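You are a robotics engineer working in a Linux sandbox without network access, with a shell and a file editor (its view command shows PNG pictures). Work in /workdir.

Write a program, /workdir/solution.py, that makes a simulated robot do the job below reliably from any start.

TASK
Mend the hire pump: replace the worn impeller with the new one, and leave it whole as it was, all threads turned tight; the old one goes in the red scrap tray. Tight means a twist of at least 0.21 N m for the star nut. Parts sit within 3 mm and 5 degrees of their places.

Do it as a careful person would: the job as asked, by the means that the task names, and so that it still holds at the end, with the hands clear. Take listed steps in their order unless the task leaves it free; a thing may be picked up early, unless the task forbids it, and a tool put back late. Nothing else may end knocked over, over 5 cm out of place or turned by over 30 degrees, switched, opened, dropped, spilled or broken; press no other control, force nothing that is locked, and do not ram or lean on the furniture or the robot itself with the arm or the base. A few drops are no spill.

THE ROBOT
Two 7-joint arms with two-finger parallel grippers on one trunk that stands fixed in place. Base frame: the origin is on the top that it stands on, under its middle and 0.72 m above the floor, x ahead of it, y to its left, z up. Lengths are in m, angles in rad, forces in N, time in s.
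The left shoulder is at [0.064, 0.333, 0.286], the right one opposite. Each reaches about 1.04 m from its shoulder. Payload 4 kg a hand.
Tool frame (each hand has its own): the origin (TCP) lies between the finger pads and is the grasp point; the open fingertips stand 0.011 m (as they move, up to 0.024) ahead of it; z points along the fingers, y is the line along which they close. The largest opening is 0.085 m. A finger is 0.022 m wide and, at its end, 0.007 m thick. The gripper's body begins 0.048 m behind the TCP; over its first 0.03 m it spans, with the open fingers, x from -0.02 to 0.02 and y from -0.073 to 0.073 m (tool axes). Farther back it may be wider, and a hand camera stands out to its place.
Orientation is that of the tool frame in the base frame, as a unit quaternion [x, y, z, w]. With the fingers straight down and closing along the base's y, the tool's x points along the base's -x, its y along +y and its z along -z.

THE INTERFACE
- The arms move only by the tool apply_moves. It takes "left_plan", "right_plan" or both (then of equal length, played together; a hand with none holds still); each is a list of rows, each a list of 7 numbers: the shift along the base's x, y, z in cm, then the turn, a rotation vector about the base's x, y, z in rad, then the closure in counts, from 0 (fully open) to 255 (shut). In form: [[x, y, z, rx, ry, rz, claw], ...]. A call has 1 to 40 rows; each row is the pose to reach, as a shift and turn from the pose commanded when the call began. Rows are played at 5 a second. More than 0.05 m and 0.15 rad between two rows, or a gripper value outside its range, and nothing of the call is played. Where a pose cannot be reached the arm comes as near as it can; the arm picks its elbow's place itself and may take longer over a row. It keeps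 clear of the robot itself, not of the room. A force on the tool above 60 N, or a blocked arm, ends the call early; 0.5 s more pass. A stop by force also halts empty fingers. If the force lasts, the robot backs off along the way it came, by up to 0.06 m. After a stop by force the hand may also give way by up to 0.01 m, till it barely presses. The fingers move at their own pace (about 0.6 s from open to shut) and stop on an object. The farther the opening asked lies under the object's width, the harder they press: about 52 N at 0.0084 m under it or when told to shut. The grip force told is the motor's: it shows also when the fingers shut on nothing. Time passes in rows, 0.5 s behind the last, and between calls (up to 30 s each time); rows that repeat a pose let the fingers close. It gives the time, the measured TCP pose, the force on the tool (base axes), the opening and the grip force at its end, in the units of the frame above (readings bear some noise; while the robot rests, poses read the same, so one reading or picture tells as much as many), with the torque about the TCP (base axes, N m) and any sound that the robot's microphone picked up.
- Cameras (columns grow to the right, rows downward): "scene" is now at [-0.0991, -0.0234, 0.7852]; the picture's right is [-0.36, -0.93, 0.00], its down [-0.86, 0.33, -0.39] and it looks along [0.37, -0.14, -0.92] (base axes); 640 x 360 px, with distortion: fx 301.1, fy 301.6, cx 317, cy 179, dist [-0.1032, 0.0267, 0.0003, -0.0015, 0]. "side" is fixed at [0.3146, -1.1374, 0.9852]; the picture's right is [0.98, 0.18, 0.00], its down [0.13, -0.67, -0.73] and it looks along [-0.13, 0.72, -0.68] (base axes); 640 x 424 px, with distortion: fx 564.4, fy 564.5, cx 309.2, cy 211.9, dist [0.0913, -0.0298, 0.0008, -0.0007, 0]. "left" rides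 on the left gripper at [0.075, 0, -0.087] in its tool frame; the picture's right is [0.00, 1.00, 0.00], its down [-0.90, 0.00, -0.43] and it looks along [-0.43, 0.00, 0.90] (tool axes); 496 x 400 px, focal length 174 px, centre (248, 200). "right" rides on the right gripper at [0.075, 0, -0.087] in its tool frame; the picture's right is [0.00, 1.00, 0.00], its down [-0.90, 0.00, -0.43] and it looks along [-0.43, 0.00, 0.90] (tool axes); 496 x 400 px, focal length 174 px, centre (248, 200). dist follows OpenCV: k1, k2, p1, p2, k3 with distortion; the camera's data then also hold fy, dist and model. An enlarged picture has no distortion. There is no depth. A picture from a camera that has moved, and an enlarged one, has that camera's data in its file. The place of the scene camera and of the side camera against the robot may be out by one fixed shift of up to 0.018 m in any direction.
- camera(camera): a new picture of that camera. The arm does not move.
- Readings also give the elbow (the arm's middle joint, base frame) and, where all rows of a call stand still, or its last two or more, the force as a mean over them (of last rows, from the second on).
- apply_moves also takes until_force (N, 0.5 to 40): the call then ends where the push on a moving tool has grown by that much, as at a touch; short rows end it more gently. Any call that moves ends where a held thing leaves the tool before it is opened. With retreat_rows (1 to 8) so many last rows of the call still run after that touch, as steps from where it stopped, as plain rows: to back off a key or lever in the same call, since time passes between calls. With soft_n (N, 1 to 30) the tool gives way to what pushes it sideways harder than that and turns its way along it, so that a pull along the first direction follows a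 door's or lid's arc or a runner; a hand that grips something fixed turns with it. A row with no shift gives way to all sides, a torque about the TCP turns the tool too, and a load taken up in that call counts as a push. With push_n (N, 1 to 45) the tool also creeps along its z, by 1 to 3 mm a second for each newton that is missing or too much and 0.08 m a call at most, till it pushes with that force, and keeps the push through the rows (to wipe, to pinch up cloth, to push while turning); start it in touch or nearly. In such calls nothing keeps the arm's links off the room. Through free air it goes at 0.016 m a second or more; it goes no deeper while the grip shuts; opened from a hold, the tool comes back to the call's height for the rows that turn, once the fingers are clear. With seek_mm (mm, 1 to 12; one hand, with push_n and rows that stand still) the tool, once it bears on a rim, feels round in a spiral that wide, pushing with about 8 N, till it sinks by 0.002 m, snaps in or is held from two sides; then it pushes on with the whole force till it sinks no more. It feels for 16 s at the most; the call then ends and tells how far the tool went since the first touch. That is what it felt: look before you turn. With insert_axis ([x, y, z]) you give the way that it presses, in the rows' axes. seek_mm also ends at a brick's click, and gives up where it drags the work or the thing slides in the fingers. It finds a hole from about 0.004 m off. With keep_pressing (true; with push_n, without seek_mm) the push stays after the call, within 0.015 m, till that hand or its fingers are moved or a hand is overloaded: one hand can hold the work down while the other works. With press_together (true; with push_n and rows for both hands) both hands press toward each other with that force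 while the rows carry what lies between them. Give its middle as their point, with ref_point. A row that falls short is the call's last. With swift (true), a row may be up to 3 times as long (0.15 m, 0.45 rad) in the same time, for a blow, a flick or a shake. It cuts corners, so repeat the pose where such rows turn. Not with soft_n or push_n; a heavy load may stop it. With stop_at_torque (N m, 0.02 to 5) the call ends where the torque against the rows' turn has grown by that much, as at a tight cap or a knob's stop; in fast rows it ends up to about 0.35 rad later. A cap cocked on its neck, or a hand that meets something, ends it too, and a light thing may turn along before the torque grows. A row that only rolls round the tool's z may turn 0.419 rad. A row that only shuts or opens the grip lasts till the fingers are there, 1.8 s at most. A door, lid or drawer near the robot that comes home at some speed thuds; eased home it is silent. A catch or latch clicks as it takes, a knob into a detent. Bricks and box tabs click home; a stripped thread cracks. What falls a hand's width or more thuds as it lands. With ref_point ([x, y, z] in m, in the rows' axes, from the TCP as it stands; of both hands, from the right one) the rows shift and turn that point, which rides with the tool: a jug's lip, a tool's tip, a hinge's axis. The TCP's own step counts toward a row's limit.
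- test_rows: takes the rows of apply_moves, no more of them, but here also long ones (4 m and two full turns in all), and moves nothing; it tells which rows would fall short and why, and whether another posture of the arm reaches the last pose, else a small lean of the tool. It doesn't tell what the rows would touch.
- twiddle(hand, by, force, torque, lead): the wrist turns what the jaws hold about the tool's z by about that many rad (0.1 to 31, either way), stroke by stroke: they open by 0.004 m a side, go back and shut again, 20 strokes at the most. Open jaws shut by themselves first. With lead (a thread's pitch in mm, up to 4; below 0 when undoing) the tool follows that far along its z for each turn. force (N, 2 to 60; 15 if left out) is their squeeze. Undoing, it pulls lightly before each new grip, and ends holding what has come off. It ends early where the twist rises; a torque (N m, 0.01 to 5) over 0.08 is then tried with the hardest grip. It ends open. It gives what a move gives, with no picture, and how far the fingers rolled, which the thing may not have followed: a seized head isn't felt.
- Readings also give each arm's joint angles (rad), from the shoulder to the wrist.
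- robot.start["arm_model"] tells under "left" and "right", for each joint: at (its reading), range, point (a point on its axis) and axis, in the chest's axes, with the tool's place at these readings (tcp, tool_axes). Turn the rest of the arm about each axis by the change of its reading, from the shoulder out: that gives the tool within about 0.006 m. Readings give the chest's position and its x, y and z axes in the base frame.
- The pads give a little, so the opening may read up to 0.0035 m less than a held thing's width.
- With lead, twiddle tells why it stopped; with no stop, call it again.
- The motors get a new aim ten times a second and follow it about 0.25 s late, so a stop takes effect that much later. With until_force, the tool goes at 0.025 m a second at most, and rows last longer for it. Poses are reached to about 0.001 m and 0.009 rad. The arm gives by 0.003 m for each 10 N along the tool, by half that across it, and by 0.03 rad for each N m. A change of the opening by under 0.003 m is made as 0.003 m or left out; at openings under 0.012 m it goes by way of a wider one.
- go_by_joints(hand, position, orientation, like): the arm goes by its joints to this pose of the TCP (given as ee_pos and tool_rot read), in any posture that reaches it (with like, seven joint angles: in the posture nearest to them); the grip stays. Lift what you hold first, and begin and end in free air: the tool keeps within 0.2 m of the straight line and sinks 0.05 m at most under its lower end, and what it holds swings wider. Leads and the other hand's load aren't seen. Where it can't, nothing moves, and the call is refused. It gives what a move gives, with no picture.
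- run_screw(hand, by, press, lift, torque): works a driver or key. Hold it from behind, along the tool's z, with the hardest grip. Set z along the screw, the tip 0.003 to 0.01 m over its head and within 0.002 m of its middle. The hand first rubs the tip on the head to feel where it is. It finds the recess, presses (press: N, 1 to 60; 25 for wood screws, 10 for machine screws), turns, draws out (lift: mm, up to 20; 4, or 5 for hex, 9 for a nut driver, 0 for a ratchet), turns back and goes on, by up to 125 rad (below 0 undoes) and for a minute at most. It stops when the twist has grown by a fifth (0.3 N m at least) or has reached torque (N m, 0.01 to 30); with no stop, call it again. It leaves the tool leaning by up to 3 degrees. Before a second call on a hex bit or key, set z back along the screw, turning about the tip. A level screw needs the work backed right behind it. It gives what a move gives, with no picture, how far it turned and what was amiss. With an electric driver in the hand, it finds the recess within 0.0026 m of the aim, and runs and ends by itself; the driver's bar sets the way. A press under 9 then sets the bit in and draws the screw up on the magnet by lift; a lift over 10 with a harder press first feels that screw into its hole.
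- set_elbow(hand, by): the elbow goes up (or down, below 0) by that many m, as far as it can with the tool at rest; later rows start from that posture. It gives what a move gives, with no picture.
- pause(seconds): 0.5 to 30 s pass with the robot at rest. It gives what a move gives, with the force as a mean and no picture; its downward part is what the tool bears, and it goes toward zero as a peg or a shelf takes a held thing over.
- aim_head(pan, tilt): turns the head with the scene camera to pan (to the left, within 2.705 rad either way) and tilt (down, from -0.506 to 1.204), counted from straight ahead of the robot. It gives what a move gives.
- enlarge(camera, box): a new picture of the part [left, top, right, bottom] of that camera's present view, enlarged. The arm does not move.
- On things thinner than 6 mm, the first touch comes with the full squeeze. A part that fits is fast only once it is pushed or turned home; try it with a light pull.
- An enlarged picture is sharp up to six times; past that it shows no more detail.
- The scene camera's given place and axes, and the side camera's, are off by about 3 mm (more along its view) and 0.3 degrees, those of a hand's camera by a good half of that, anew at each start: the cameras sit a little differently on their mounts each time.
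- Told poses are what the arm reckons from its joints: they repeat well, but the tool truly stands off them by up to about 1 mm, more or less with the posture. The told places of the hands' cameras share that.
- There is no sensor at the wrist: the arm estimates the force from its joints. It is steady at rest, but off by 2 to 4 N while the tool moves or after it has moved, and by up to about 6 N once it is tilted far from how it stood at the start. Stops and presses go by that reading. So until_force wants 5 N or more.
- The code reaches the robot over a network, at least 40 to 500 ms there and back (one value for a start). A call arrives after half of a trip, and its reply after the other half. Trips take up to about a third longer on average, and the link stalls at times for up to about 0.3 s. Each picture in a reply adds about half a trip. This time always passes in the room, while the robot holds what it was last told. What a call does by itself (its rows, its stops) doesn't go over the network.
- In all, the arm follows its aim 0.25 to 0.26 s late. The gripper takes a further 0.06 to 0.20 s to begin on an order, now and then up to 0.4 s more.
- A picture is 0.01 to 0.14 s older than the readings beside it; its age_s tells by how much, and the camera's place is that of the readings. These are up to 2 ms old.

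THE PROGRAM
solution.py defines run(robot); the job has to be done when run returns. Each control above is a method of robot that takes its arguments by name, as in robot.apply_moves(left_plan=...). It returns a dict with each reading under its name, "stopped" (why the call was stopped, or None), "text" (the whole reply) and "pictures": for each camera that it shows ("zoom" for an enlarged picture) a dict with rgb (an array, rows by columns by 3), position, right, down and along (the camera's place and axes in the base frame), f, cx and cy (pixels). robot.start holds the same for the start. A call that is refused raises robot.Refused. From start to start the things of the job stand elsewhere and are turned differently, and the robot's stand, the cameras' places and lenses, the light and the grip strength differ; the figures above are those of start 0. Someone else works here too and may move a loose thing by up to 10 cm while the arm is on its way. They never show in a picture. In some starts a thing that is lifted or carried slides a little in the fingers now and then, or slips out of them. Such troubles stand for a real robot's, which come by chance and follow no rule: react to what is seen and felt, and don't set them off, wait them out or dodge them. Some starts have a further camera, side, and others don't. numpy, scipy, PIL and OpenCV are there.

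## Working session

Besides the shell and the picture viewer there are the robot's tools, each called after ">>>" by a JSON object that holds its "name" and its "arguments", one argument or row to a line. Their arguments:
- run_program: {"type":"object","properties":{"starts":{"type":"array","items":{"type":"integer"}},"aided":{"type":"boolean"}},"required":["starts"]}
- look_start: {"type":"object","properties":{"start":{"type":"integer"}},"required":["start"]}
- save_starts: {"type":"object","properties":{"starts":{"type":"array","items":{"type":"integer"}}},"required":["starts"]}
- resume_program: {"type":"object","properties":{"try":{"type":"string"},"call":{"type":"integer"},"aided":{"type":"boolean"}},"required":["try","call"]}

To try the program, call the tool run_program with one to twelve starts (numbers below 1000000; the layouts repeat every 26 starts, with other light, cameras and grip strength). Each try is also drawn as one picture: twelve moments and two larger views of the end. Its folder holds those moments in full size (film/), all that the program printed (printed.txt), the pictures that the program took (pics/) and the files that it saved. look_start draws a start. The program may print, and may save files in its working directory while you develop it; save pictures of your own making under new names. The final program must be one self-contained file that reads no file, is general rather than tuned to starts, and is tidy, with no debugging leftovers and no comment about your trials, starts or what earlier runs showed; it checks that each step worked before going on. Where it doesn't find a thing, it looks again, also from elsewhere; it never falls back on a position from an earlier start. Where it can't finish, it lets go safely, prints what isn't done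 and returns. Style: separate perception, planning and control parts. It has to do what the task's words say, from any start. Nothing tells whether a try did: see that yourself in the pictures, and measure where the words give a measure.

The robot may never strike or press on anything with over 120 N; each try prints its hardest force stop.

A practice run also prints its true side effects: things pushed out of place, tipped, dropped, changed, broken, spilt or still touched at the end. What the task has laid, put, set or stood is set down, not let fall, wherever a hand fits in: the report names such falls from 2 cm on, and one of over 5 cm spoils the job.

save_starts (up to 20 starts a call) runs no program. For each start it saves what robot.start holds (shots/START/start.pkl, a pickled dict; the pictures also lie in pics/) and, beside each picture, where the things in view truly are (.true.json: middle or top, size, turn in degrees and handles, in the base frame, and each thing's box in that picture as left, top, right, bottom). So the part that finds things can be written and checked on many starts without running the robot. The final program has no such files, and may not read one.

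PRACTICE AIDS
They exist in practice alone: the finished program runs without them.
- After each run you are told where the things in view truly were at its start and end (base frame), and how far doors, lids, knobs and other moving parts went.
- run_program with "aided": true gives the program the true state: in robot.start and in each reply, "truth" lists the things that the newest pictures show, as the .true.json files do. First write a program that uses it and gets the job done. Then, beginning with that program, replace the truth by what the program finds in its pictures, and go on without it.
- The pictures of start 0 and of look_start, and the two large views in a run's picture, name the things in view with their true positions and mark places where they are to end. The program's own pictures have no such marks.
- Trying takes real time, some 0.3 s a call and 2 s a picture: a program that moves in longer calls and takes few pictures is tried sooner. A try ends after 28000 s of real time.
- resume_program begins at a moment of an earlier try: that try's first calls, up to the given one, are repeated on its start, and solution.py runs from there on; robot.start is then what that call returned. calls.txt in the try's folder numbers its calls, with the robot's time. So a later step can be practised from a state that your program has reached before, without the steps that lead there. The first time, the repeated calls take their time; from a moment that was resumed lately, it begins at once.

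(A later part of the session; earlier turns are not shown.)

```bash
cd /workdir && cat src/e_job.py; cat src/x_dev.py; cat build.py; cat lg.py; cat t9.py
```

```text
# =================================================================== the job

class Job:
    """The repair, step by step. Each step begins with an empty hand and can be tried again after a setback."""
    ATTEMPTS = 5

    def __init__(self, robot):
        self.rig = Rig(robot)
        self.arms = [Arm(self.rig, name) for name in ("left", "right")]
        self.site = Site([arm.reach.shoulder for arm in self.arms])
        self.worker, self.helper = (Hand(arm, self.site) for arm in self.arms)
        self.hand = self.worker
        self.nuts = [Part(NUT, Pose(), Pose(), "pump") for _ in range(2)]
        self.strainer, self.wear_plate, self.worn = (Part(kind, Pose(), Pose(), "pump")
                                                     for kind in (STRAINER, WEAR_PLATE, WORN_IMPELLER))
        self.new = Part(NEW_IMPELLER, Pose(), Pose(), "lost")
        self.cover = [*self.nuts, self.strainer, self.wear_plate]
        self.first_views = [View(robot.start["pictures"][name]) for name in ("scene", "left", "right")]

    def steps(self):
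        return [("find the pump", self.find_pump), ("survey the bench", self.survey),
                *[(f"take off the {part.kind.name}", partial(self.strip, part)) for part in self.cover],
                ("put the worn impeller in the scrap tray", self.scrap),
                ("fit the new impeller", partial(self.fit, self.new)),
                ("press the new impeller home", lambda: self.hand.press_home(self.new)),
                *[(f"refit the {part.kind.name}", partial(self.fit, part)) for part in (self.wear_plate, self.strainer)],
                *[("screw a star nut tight", partial(self.screw_on, nut)) for nut in self.nuts],
                ("take the hand away", self.withdraw)]

    def run(self):
        steps = self.steps()
        for index, (name, step) in enumerate(steps):
            if not self.attempt(name, step):
                self.give_up()
                print("Not done:", "; ".join(name for name, _ in steps[index:]))
                return
        print("The pump has its new impeller and is whole and tight; the worn one lies in the scrap tray.")

    def attempt(self, name, step):
        setback = None
        for _ in range(self.ATTEMPTS):
            try:
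                if setback:
                    self.hand.recover(setback)
                step()
                return True
            except Setback as error:
                setback = error
                print(f"Setback in trying to {name}: {error}")
        return False

    def give_up(self):
        """Lets go of what the hand holds, without letting it fall, and takes the hand away."""
        self.attempt("let go", lambda: self.hand.recover(None))
        self.attempt("take the hand away", self.withdraw)

    def rest(self, arm):
        """Takes an arm up and out to its own side."""
        arm.move(arm.aim.raised(max(0.4 - arm.aim.p[2], 0)))
        outward = 1.35 * np.sign(arm.reach.shoulder[1])
        arm.move(tool_pose(arm.reach.shoulder + (0.31 * np.cos(outward), 0.31 * np.sin(outward), 0.15), outward))

    def use(self, hand):
        """Changes hands; the one that was at work goes to rest."""
        if hand is not self.hand:
            self.rest(self.hand.arm)
            self.hand, self.site.idle_arm = hand, self.hand.arm.links

    def find_pump(self):
        """Finds the pump from the head, and chooses the arm that can work on it."""
        for arm in self.arms:
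            self.rest(arm)
        views = chain(self.first_views[:1], map(self.rig.look, (0, -1, 1)))
        self.site.pump = pump = next(filter(None, map(find_pump, views)), None)
        if pump is None:
            raise Setback("the pump is not to be seen")
        studs = pump.apply([(-STUD_X, 0, 0), (STUD_X, 0, 0)])
        self.worker, self.helper = sorted((self.worker, self.helper), key=lambda hand: hand.arm.reach.strain(studs))
        self.hand, self.site.idle_arm = self.worker, self.helper.arm.links

    def survey(self):
        """Maps the bench, measures the pump and calibrates the hand's camera on it."""
        site, hand, arm = self.site, self.hand, self.hand.arm
        pan = np.arctan2(site.pump.p[1], site.pump.p[0] + 0.1)
        far = [self.rig.look(pan + side) for side in (-1.2, 1.2, 0)]
        others = [self.helper.arm.look()] + self.first_views
        near = list(hand.views_from(hand.planner.tour()))
        site.bench = Bench(far + near + others, site.blocks(), site.pump)
        close = []
        for roll, z in ((-2.1, 0.27), (-0.7, 0.25), (0.7, 0.27), (2.1, 0.25)):
            direction = arm.reach.swing(site.pump.p) + roll
            hand.travel(hand.planner.clear_above(tool_pose(site.pump.p + z * UP, direction) @ Pose((-0.03, 0, 0))))
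            near.append(arm.look())
            close.append(arm.look(site.pump.apply(circle(0.1, 0.15))))
        measured = calibrate(close, site.pump)
        if measured is None:
            raise Setback("the close views do not bear the pump out")
        shift = measured[0].p - fit(PUMP_LID, far[-1:], site.pump, (0.008, 0.008, 0))[0].p
        site.pump, arm.correction = facing_outlet(measured[0], near), measured[1]
        for view in far + self.first_views[:1]:
            view.correct(np.array([*shift @ view.told.R, 0, 0, 0]))
        for view in near:
            view.correct(arm.correction)
        self.place_parts(far[-1:] + near)
        site.bench = Bench(far + near + others, site.blocks(), site.pump)

    def place_parts(self, views):
        site = self.site
        for part in (self.strainer, self.wear_plate, self.worn, self.new):
            part.pose = part.home = site.pump.raised(part.kind.seat)
        for nut, side in zip(self.nuts, (-1, 1)):
            nut.pose = nut.home = site.pump @ Pose((side * STUD_X, 0, NUT.seat))
        site.parts = [*self.cover, self.worn, self.new]
        site.tray = find_tray(views, site.pump.p, 0.5)
        if site.tray is None:
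            raise Setback("the scrap tray is not to be seen")
        sightings = (locate(NEW_IMPELLER, view, site.pump.p, 0.6) for view in views)
        found = next(filter(None, sightings), None)
        if found:
            self.new.pose, self.new.where = found[0], "bench"
        else:
            self.hand.find(self.new)

    def strip(self, part):
        """Takes a part of the cover off the pump and parks it on the bench."""
        if part.where == "lost":
            self.hand.find(part)
        if part.where == "pump":
            spot = self.hand.planner.parking([other for other in self.cover if other.where == "pump"])[part]
            if part.kind is NUT:
                self.hand.unscrew(part)
                spot = self.hand.planner.best_hold(part, self.hand.grip, [spot])[0]
            else:
                spot = self.hand.take(part, [spot])
            self.hand.put_down(spot)

    def tray_spots(self):
        return [self.site.tray @ Pose((x, 0, TRAY_FLOOR)) for x in (0, -0.018, 0.018)]

    def scrap(self):
        hand = self.hand
        target = hand.take(self.worn, self.tray_spots())
        hand.travel(target.raised(0.1) @ hand.grip)
        self.site.tray = find_tray([hand.arm.look()], self.site.tray.p, 0.15) or self.site.tray
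        hand.put_down(hand.planner.best_hold(self.worn, hand.grip, self.tray_spots())[0], "tray")

    def fetch(self, part):
        """Sees to it that the working hand can take a part to the pump; if it cannot, either hand moves the part."""
        self.use(self.worker)
        if part.where == "lost":
            self.hand.find(part)
        with suppress(NoWay):
            return self.hand.choose(part, [part.home])
        spots = self.hand.planner.handy_spots(part)
        for hand in (self.worker, self.helper) if spots else ():
            self.use(hand)
            with suppress(NoWay):
                hand.choose(part, spots)
                break
        else:
            raise NoWay(f"neither hand can move the {part.kind.name}")
        hand.put_down(hand.take(part, spots))
        self.use(self.worker)

    def fit(self, part):
        self.fetch(part)
        self.hand.insert(self.hand.take(part, [part.home]))
        self.hand.check_seat(self.hand.release("pump", part.kind.seat))

    def screw_on(self, nut):
        if nut.where != "pump":
            self.fetch(nut)
            self.hand.start_nut(nut)
        self.hand.tighten(nut)

    def withdraw(self):
        self.hand.look_from(self.site.pump.p + 0.36 * UP)


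def run(robot):
    Job(robot).run()
import pickle, time, traceback
_LOG=[None]; _S={'n':0,'T':{},'t0':time.time(),'job':None,'k':0,'ims':[]}
def log(*a):
    if _LOG[0] is None: _LOG[0]=open('log.txt','w')
    print(*a,file=_LOG[0],flush=True)
def _f(a,n=1): return '['+' '.join('%.*f'%(n,x) for x in a)+']'
def _ps(p): return 'None' if p is None else '(%.1f %.1f %.1f y%.1f t%.1f)'%(*(p.p*1000),np.degrees(p.yaw),np.degrees(p.tilt))
_call=Rig.call
def _logged(self,c,**k):
    _S['n']+=1
    r=_call(self,c,**k)
    opt={a:b for a,b in k.items() if not a.endswith('_plan')}
    if 'left_ee_pos' in r and c!='aim_head':
        h=k.get('hand') or ('right' if 'right_plan' in k else 'left'); rows=k.get(h+'_plan',[[0]*7])
        T=Pose(r[h+'_ee_pos'],Rotation.from_quat(r[h+'_tool_rot']).as_matrix())
        extra=[l[:150] for l in r['text'].split('\n') if not l.startswith(('left_','right_','chest','head','clock','left joints','right joints','stopped'))]
        log('#%d'%_S['n'],h[0],'t%.0f'%r['clock'],c if c!='apply_moves' else '%dr'%len(rows),_f(np.array(rows[-1][:3])*10),'%.2f'%rows[-1][5],rows[-1][6],opt or '','->',_f(T.p*1000),'h%.1f'%np.degrees(wrap(heading(T))),'l%.1f'%np.degrees(np.arccos(min(1,-T.R[2,2]))),'F',_f(r[h+'_force']),'M',_f(r[h+'_moment'],2),'w%.1f'%(r[h+'_width']*1000),'q',_f(r[h+'_joint angles']),(r['stopped'] or '').replace('stopped in ','')[:75],extra or '')
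    else: log('#%d'%_S['n'],c,r['text'][:200] if c=='test_rows' else k.get('box',''))
    if r.get('pictures') and 'truth' in r:
        _S['truth']=r['truth']
        for t in r['truth']:
            if t['name'] in('scrap',): continue
            key=(t['name'],tuple(t.get('centre',t.get('top'))),t.get('yaw'),t.get('tilt'))
            if key not in _S['T']: _S['T'][key]=1; log('      T',*key,t.get('foot_top_z'))
    return r
Rig.call=_logged
def _overlay(view,shape,pose,text):
    k=2; im=cv2.resize(view.rgb,None,fx=k,fy=k,interpolation=cv2.INTER_CUBIC)
    keep=shape.visible_from(pose.inverse().apply(view.camera.p))&view.shows(pose.apply(shape.points))
    for u in view.project(pose.apply(shape.points[keep])): cv2.circle(im,tuple(int(x) for x in np.rint(((u+0.5)*k-0.5)*16)),18,(0,255,0),-1,cv2.LINE_AA,4)
    im=cv2.resize(im,(496,400),interpolation=cv2.INTER_AREA); cv2.putText(im,text,(4,16),0,0.5,(255,0,255),1)
    cv2.imwrite('fit_%03d_%d.jpg'%(_S['n'],_S['k']),im[:,:,::-1]); _S['k']+=1
_fit=fit
def fit(*a,**k):
    r=_fit(*a,**k); _S['fit']=r; return r
_measure=measure; _REC=[]
def _slim(v):
    v=copy(v); v.__dict__.pop('hues',None); v.__dict__.pop('tone',None); return {k:((x.p,x.R) if isinstance(x,Pose) else x) for k,x in v.__dict__.items()}
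def measure(kind,views,guess,*a,**k):
    r=_measure(kind,views,guess,*a,**k); pose,sup=_S['fit']
    col=max(v.share(kind.colour,pose.apply(np.vstack([circle(s*kind.disc[0],kind.disc[1]) for s in(.55,.8)])),of_seen=True) for v in views)
    if views[0].focal[0]>180 and views[0].distortion is None or not guess.p.any():
        text='%s %s d%s sup %.2f col %.2f %s'%('held' if not guess.p.any() else 'seen',kind.name,_ps(Pose(pose.p-guess.p,pose.R@guess.R.T)),sup,col,'ok' if r else 'FAIL')
        log('      M',text); _overlay(views[0],kind.shape,pose,text.replace(kind.name,''))
        pickle.dump((kind.name,_slim(views[0]),(guess.p,guess.R),a,k,_S.get('truth')),open('m_%03d.pkl'%_S['n'],'wb'))
    else: log('      L',kind.name,_ps(pose),'sup %.2f col %.2f'%(sup,col),'ok' if r else '')
    return r
def _trace(cls,name,after=None):
    fn=getattr(cls,name)
    def w(self,*a,**k):
        log('  >',name,*[x.kind.name if isinstance(x,Part) else _ps(x) if isinstance(x,Pose) else x if isinstance(x,(str,float,Exception)) else '' for x in a])
        r=fn(self,*a,**k)
        if after: log('  <',name,after(self,r,*a))
        return r
    setattr(cls,name,w)
for n in('take','put_down','insert','press_home','unscrew','start_nut','tighten','recover','release'): _trace(Hand,n)
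_trace(Job,'fetch'); _trace(Hand,'nip',lambda s,r,*a:r)
_trace(Hand,'check_hold',lambda s,r:_ps(s.held_pose)); _trace(Hand,'sight',lambda s,r,p,*a:_ps(p.pose)); _trace(Hand,'find',lambda s,r,p:_ps(p.pose)); _trace(Hand,'settle',lambda s,r,t:'%.1f'%(r*1000))
_trace(Job,'survey',lambda s,r:(_ps(s.site.pump),_f(s.hand.arm.correction*1000),_ps(s.site.tray),_ps(s.new.pose)))
_attempt=Job.attempt
def _att(self,name,step):
    log('=====',name,'real %.0f'%(time.time()-_S['t0'])); _S['marks']=_S.get('marks',[])+[_S['n']]
    r=_attempt(self,name,step)
    if name.startswith('survey') and r:
        b=self.site.bench; pickle.dump(dict(bench=b.__dict__,pump=(self.site.pump.p,self.site.pump.R),tray=(self.site.tray.p,self.site.tray.R),new=self.new.pose.p,idle=[(x.start,x.end,x.radius) for x in self.site.idle_arm],arm=self.hand.arm.name,corr=self.hand.arm.correction),open('site.pkl','wb'))
    return r and name!=STOP_AFTER
Job.attempt=_att
_print=print
def print(*a,**k):
    if 'file' in k: return _print(*a,**k)
    log('!!!!!',*a); _print('#%d'%_S['n'],' '.join(map(str,a)).replace('Setback in trying to ','')[:130])
STOP_AFTER=None
def run(robot):
    job=Job(robot)
    try: job.run()
    except Exception: log(traceback.format_exc()); _print(traceback.format_exc()[-500:])
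    _print('clock %.0f real %.0f'%(job.rig.readings['clock'],time.time()-_S['t0']))
import glob,sys
src=''.join(open(f).read() for f in sorted(glob.glob('/workdir/src/[a-e]_*.py')))
open('/workdir/core.py','w').write(src)
if len(sys.argv)>1:
    tail=''.join('\n\n'+open(f).read() for f in sys.argv[1:] if f!='final')
    open('/workdir/solution.py','w').write(src+tail)
print(len(src.splitlines()),'lines')
import sys,re
d,a,b=sys.argv[1],int(sys.argv[2]),int(sys.argv[3]); mode=sys.argv[4] if len(sys.argv)>4 else ''
n=0
for l in open(f'/workdir/runs/{d}/log.txt'):
    m=re.match(r'#(\d+) ',l)
    if m: n=int(m.group(1))
    if not a<=n<=b: continue
    if 'q' not in mode: l=re.sub(r' q \[[^]]*\]','',l)
    if 'm' not in mode: l=re.sub(r' M \[\S+ \S+ (\S+)\]',r' Mz\1',l)
    l=re.sub(r"row (\d+) \((left|right) hand\): ",r'STOP\1 ',l).replace("{'until_force': ","{uf").replace('the force on the tool changed by as much as was asked','force')
    if 's' in mode and m and 'STOP' not in l and 'heard' not in l and 'short' not in l and 'reach,' not in l: continue
    if 'S' in mode and m: continue
    print(l.rstrip()[:230])
from dbg import *
from topview import truths
import time,sys
ims=[]
def mksite(s):
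    st,V,T=survey(s); Z=[v for v in V if v.kind=='zoom']
    rough=find_pump(V[0]); pump,c=calibrate(Z,rough)
    H=[v for v in V if v.kind=='left' and not v.first]; S=[v for v in V if v.kind=='scene' and not v.first]
    for v in H: v.correct(c)
    seen,sup=fit(PUMP_LID,[S[-1]],rough,(.008,.008,0)); sh=pump.p-seen.p
    for v in S: v.correct(np.array([*(sh@v.told.R),0,0,0]))
    class R: start=st; Refused=ValueError
    j=Job(R); j.site.pump=pump
    j.site.idle_arm=[Rod((.06,-.33,.286),(.06,-.33,.7),.055),Rod((.06,-.33,.7),(.128,-.63,.745),.055),Rod((.128,-.63,.745),(.128,-.63,.436),.09)]
    j.hand.find=lambda p:print('NOT FOUND')
    j.place_parts(H+S); j.site.bench=Bench(S+H,j.site.blocks(),pump)
    for t in truths(s): T.setdefault(t['name'],t)
    return j,T
def draw(j,T,plan,text):
    b=j.site.bench
    hgt=(b.taken*np.arange(1,b.taken.shape[2]+1)).max(-1)
    im=np.zeros(hgt.shape+(3,),np.uint8); im[b.bare]=(200,170,130); im[hgt>0]=cv2.applyColorMap((hgt*8).astype(np.uint8),cv2.COLORMAP_JET)[:,:,::-1][hgt>0]
    im[np.min([k.gap(b.points) for k in j.site.blocks()],0)<=0]=(90,90,90)
    K=3.4; im=cv2.resize(im[::-1,::-1],None,fx=K,fy=K,interpolation=cv2.INTER_NEAREST); px=lambda q:(int((.905-q[1])*100*K),int((.905-q[0])*100*K))
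    for part,P in plan.items():
        for x,r in part.kind.footprint: cv2.circle(im,px(P.apply([x,0,0])),int(r*100*K),{'star nut':(255,0,0),'strainer':(0,0,0),'wear plate':(255,255,255)}[part.kind.name],2)
    im=im[50:460,70:560].copy(); cv2.putText(im,text,(5,20),0,.6,(255,255,255),1); return im
def lean(g): return round(float(np.degrees(np.arccos(np.clip(-g.R[2,2],-1,1)))))
if __name__=='__main__':
  for s in SURVEYS:
    j,T=mksite(s); P=j.hand.planner; t0=time.time()
    print(s,'imp err',np.round((j.new.pose.p-T['new impeller']['centre'])[:2]*1000,1),end=' ')
    try: plan=P.parking(j.cover)
    except Setback as e: print(e); plan={}
    t1=time.time()
    L=[]
    for part,tg in [(p,[plan[p]]) for p in (j.strainer,j.wear_plate) if plan]+[(j.worn,j.tray_spots()),(j.new,[j.new.home])]:
        w=P.picks(part,tg); L.append((len(w),lean(w[0][1]) if w else None))
    print('t %.1f %.1f'%(t1-t0,time.time()-t1),L,'stroke',[round(np.ptp(P.stroke(n.home.p+.029*UP,.015)),1) for n in j.nuts])
    ims.append(draw(j,T,plan,str(s)))
  sheet(ims,4)
```

```bash
cd /workdir && grep -ho "heard[^]]*" runs/021_*/log.txt | sed 's/[0-9.]\+/N/g' | sort | uniq -c; for s in 3 4 5 9; do grep -n -A22 "> press_home" runs/021_start$s/log.txt | grep -E "^[0-9]+-#" | sed -E 's/ q \[[^]]*\]//; s/ M \[[^]]*\]//' | cut -c1-170 | sed -n 4,14p; echo; done
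```

```text
     10 heard: pop'
      9 heard: snap'
      1 heard: thud'
381-#272 l t466 12r [0.0 0.0 -35.8] 0.00 255 {'until_force': 8} -> [381.5 28.6 175.3] h-45.1 l0.1 F [-2.3 0.2 0.5] w0.0 row 12 (left hand): the force on the tool changed 
382-#273 l t467 1r [0.0 0.0 -2.0] 0.00 255  -> [381.5 28.6 175.3] h-45.1 l0.1 F [-2.7 0.7 3.2] w0.0  
383-#274 l t468 1r [0.0 0.0 -2.0] 0.00 255  -> [381.6 28.6 175.2] h-45.1 l0.1 F [-3.6 1.6 7.1] w0.0  
384-#275 l t469 1r [0.0 0.0 -2.0] 0.00 255  -> [381.7 28.6 175.2] h-45.0 l0.1 F [-4.4 2.4 11.1] w0.0  
385-#276 l t469 1r [0.0 0.0 -2.0] 0.00 255  -> [381.8 28.6 175.1] h-45.1 l0.1 F [-5.3 3.1 15.1] w0.0  
386-#277 l t470 1r [0.0 0.0 -2.0] 0.00 255  -> [381.8 28.6 175.1] h-45.1 l0.1 F [-6.1 3.9 19.0] w0.0  
387-#278 l t471 1r [0.0 0.0 -2.0] 0.00 255  -> [381.8 28.5 174.9] h-45.1 l0.1 F [-6.7 4.4 22.8] w0.0  
388-#279 l t472 1r [0.0 0.0 -2.0] 0.00 255  -> [381.6 29.1 174.1] h-45.1 l0.1 F [-6.8 4.4 25.9] w0.0  ['heard: snap']
389-#280 l t472 1r [0.0 0.0 14.0] 0.00 255  -> [381.7 29.1 174.8] h-45.1 l0.1 F [-1.7 -0.1 1.2] w0.0  
390-#281 l t473 1r [0.0 0.0 30.0] 0.00 255  -> [380.9 29.4 205.9] h-45.0 l0.2 F [-1.0 -0.2 2.0] w0.0  
393-#282 test_rows every row is in reach

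392-#285 l t536 12r [0.0 0.0 -35.8] 0.00 255 {'until_force': 8} -> [189.3 -199.7 175.2] h-74.7 l0.2 F [-0.1 1.3 0.6] w0.0 row 12 (left hand): the force on the tool change
393-#286 l t538 1r [0.0 0.0 -2.0] 0.00 255  -> [189.3 -199.7 175.2] h-74.7 l0.3 F [-0.4 2.2 3.2] w0.0  
394-#287 l t538 1r [0.0 0.0 -2.0] 0.00 255  -> [189.3 -199.7 175.1] h-74.7 l0.1 F [-0.9 3.0 6.6] w0.0  
395-#288 l t540 1r [0.0 0.0 -2.0] 0.00 255  -> [189.3 -199.7 175.1] h-74.7 l0.2 F [-1.7 2.4 9.8] w0.0  
396-#289 l t540 1r [0.0 0.0 -2.0] 0.00 255  -> [189.3 -199.7 175.0] h-74.7 l0.1 F [-1.7 5.2 13.3] w0.0  
397-#290 l t541 1r [0.0 0.0 -2.0] 0.00 255  -> [189.3 -199.7 175.0] h-74.7 l0.1 F [-1.9 6.1 16.7] w0.0  
398-#291 l t542 1r [0.0 0.0 -2.0] 0.00 255  -> [189.3 -199.7 175.0] h-74.7 l0.1 F [-2.5 7.1 20.0] w0.0  
399-#292 l t544 1r [0.0 0.0 -2.0] 0.00 255  -> [189.3 -199.7 174.9] h-74.7 l0.1 F [-2.5 8.2 23.2] w0.0  
400-#293 l t544 1r [0.0 0.0 -2.0] 0.00 255  -> [189.3 -199.7 174.9] h-74.7 l0.3 F [-3.0 9.4 26.8] w0.0  
401-#294 l t545 1r [0.0 0.0 -2.0] 0.00 255  -> [189.4 -199.7 174.9] h-74.7 l0.2 F [-3.3 9.9 30.1] w0.0  
402-#295 l t546 1r [0.0 0.0 -2.0] 0.00 255  -> [189.4 -199.7 174.8] h-74.7 l0.2 F [-3.9 11.0 33.4] w0.0  

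392-#285 l t534 12r [0.0 0.0 -35.9] 0.00 255 {'until_force': 8} -> [189.9 -200.5 175.8] h-75.2 l0.2 F [0.7 1.4 1.4] w0.0 row 12 (left hand): the force on the tool changed
393-#286 l t535 1r [0.0 0.0 -2.0] 0.00 255  -> [189.8 -200.6 175.8] h-75.2 l0.3 F [0.5 1.7 3.8] w0.0  
394-#287 l t536 1r [0.0 0.0 -2.0] 0.00 255  -> [189.8 -200.6 175.7] h-75.2 l0.1 F [0.2 2.9 7.4] w0.0  
395-#288 l t537 1r [0.0 0.0 -2.0] 0.00 255  -> [189.8 -200.6 175.7] h-75.2 l0.1 F [-0.2 3.9 10.7] w0.0  
396-#289 l t538 1r [0.0 0.0 -2.0] 0.00 255  -> [189.8 -200.6 175.6] h-75.2 l0.1 F [-0.6 4.9 14.1] w0.0  
397-#290 l t539 1r [0.0 0.0 -2.0] 0.00 255  -> [189.8 -200.6 175.6] h-75.2 l0.1 F [-0.9 5.9 17.5] w0.0  
398-#291 l t540 1r [0.0 0.0 -2.0] 0.00 255  -> [189.9 -200.6 175.6] h-75.2 l0.2 F [-1.3 6.9 20.8] w0.0  
399-#292 l t541 1r [0.0 0.0 -2.0] 0.00 255  -> [189.9 -200.6 175.5] h-75.2 l0.2 F [-1.6 7.9 24.3] w0.0  
400-#293 l t542 1r [0.0 0.0 -2.0] 0.00 255  -> [189.9 -200.6 175.5] h-75.2 l0.2 F [-1.9 8.9 27.5] w0.0  
401-#294 l t543 1r [0.0 0.0 -2.0] 0.00 255  -> [190.0 -200.4 174.4] h-75.2 l0.2 F [-2.3 9.8 29.0] w0.0  ['heard: snap']
402-#295 l t544 1r [0.0 0.0 18.0] 0.00 255  -> [189.8 -200.5 175.0] h-75.2 l0.3 F [0.5 0.6 0.5] w0.0  

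418-#309 l t506 12r [0.0 0.0 -35.9] 0.00 255 {'until_force': 8} -> [110.2 -100.6 175.6] h-90.2 l0.0 F [0.3 0.5 0.3] w0.0 row 12 (left hand): the force on the tool changed
419-#310 l t507 1r [0.0 0.0 -2.0] 0.00 255  -> [110.3 -100.7 175.5] h-90.2 l0.0 F [0.2 1.4 3.7] w0.0  
420-#311 l t508 1r [0.0 0.0 -2.0] 0.00 255  -> [110.2 -100.8 175.5] h-90.2 l0.1 F [1.0 1.8 7.8] w0.0  
421-#312 l t509 1r [0.0 0.0 -2.0] 0.00 255  -> [110.2 -100.8 175.4] h-90.2 l0.2 F [0.9 3.1 12.1] w0.0  
422-#313 l t510 1r [0.0 0.0 -2.0] 0.00 255  -> [110.2 -100.9 175.4] h-90.2 l0.2 F [0.8 4.4 16.3] w0.0  
423-#314 l t510 1r [0.0 0.0 -2.0] 0.00 255  -> [110.2 -100.9 175.3] h-90.2 l0.2 F [0.4 5.6 20.7] w0.0  
424-#315 l t511 1r [0.0 0.0 -2.0] 0.00 255  -> [110.2 -100.9 175.3] h-90.2 l0.1 F [0.3 6.6 24.8] w0.0  
425-#316 l t512 1r [0.0 0.0 -2.0] 0.00 255  -> [110.2 -100.9 175.2] h-90.2 l0.1 F [0.1 7.8 29.1] w0.0  
426-#317 l t513 1r [0.0 0.0 -2.0] 0.00 255  -> [110.4 -100.4 174.1] h-90.2 l0.1 F [0.4 9.0 32.0] w0.0  ['heard: snap']
427-#318 l t514 1r [0.0 0.0 16.0] 0.00 255  -> [110.4 -100.3 175.1] h-90.2 l0.0 F [0.2 -1.2 0.7] w0.0  
428-#319 l t514 1r [0.0 0.0 30.0] 0.00 255  -> [110.5 -99.9 205.4] h-90.2 l0.0 F [0.9 0.3 -0.3] w0.0  
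```

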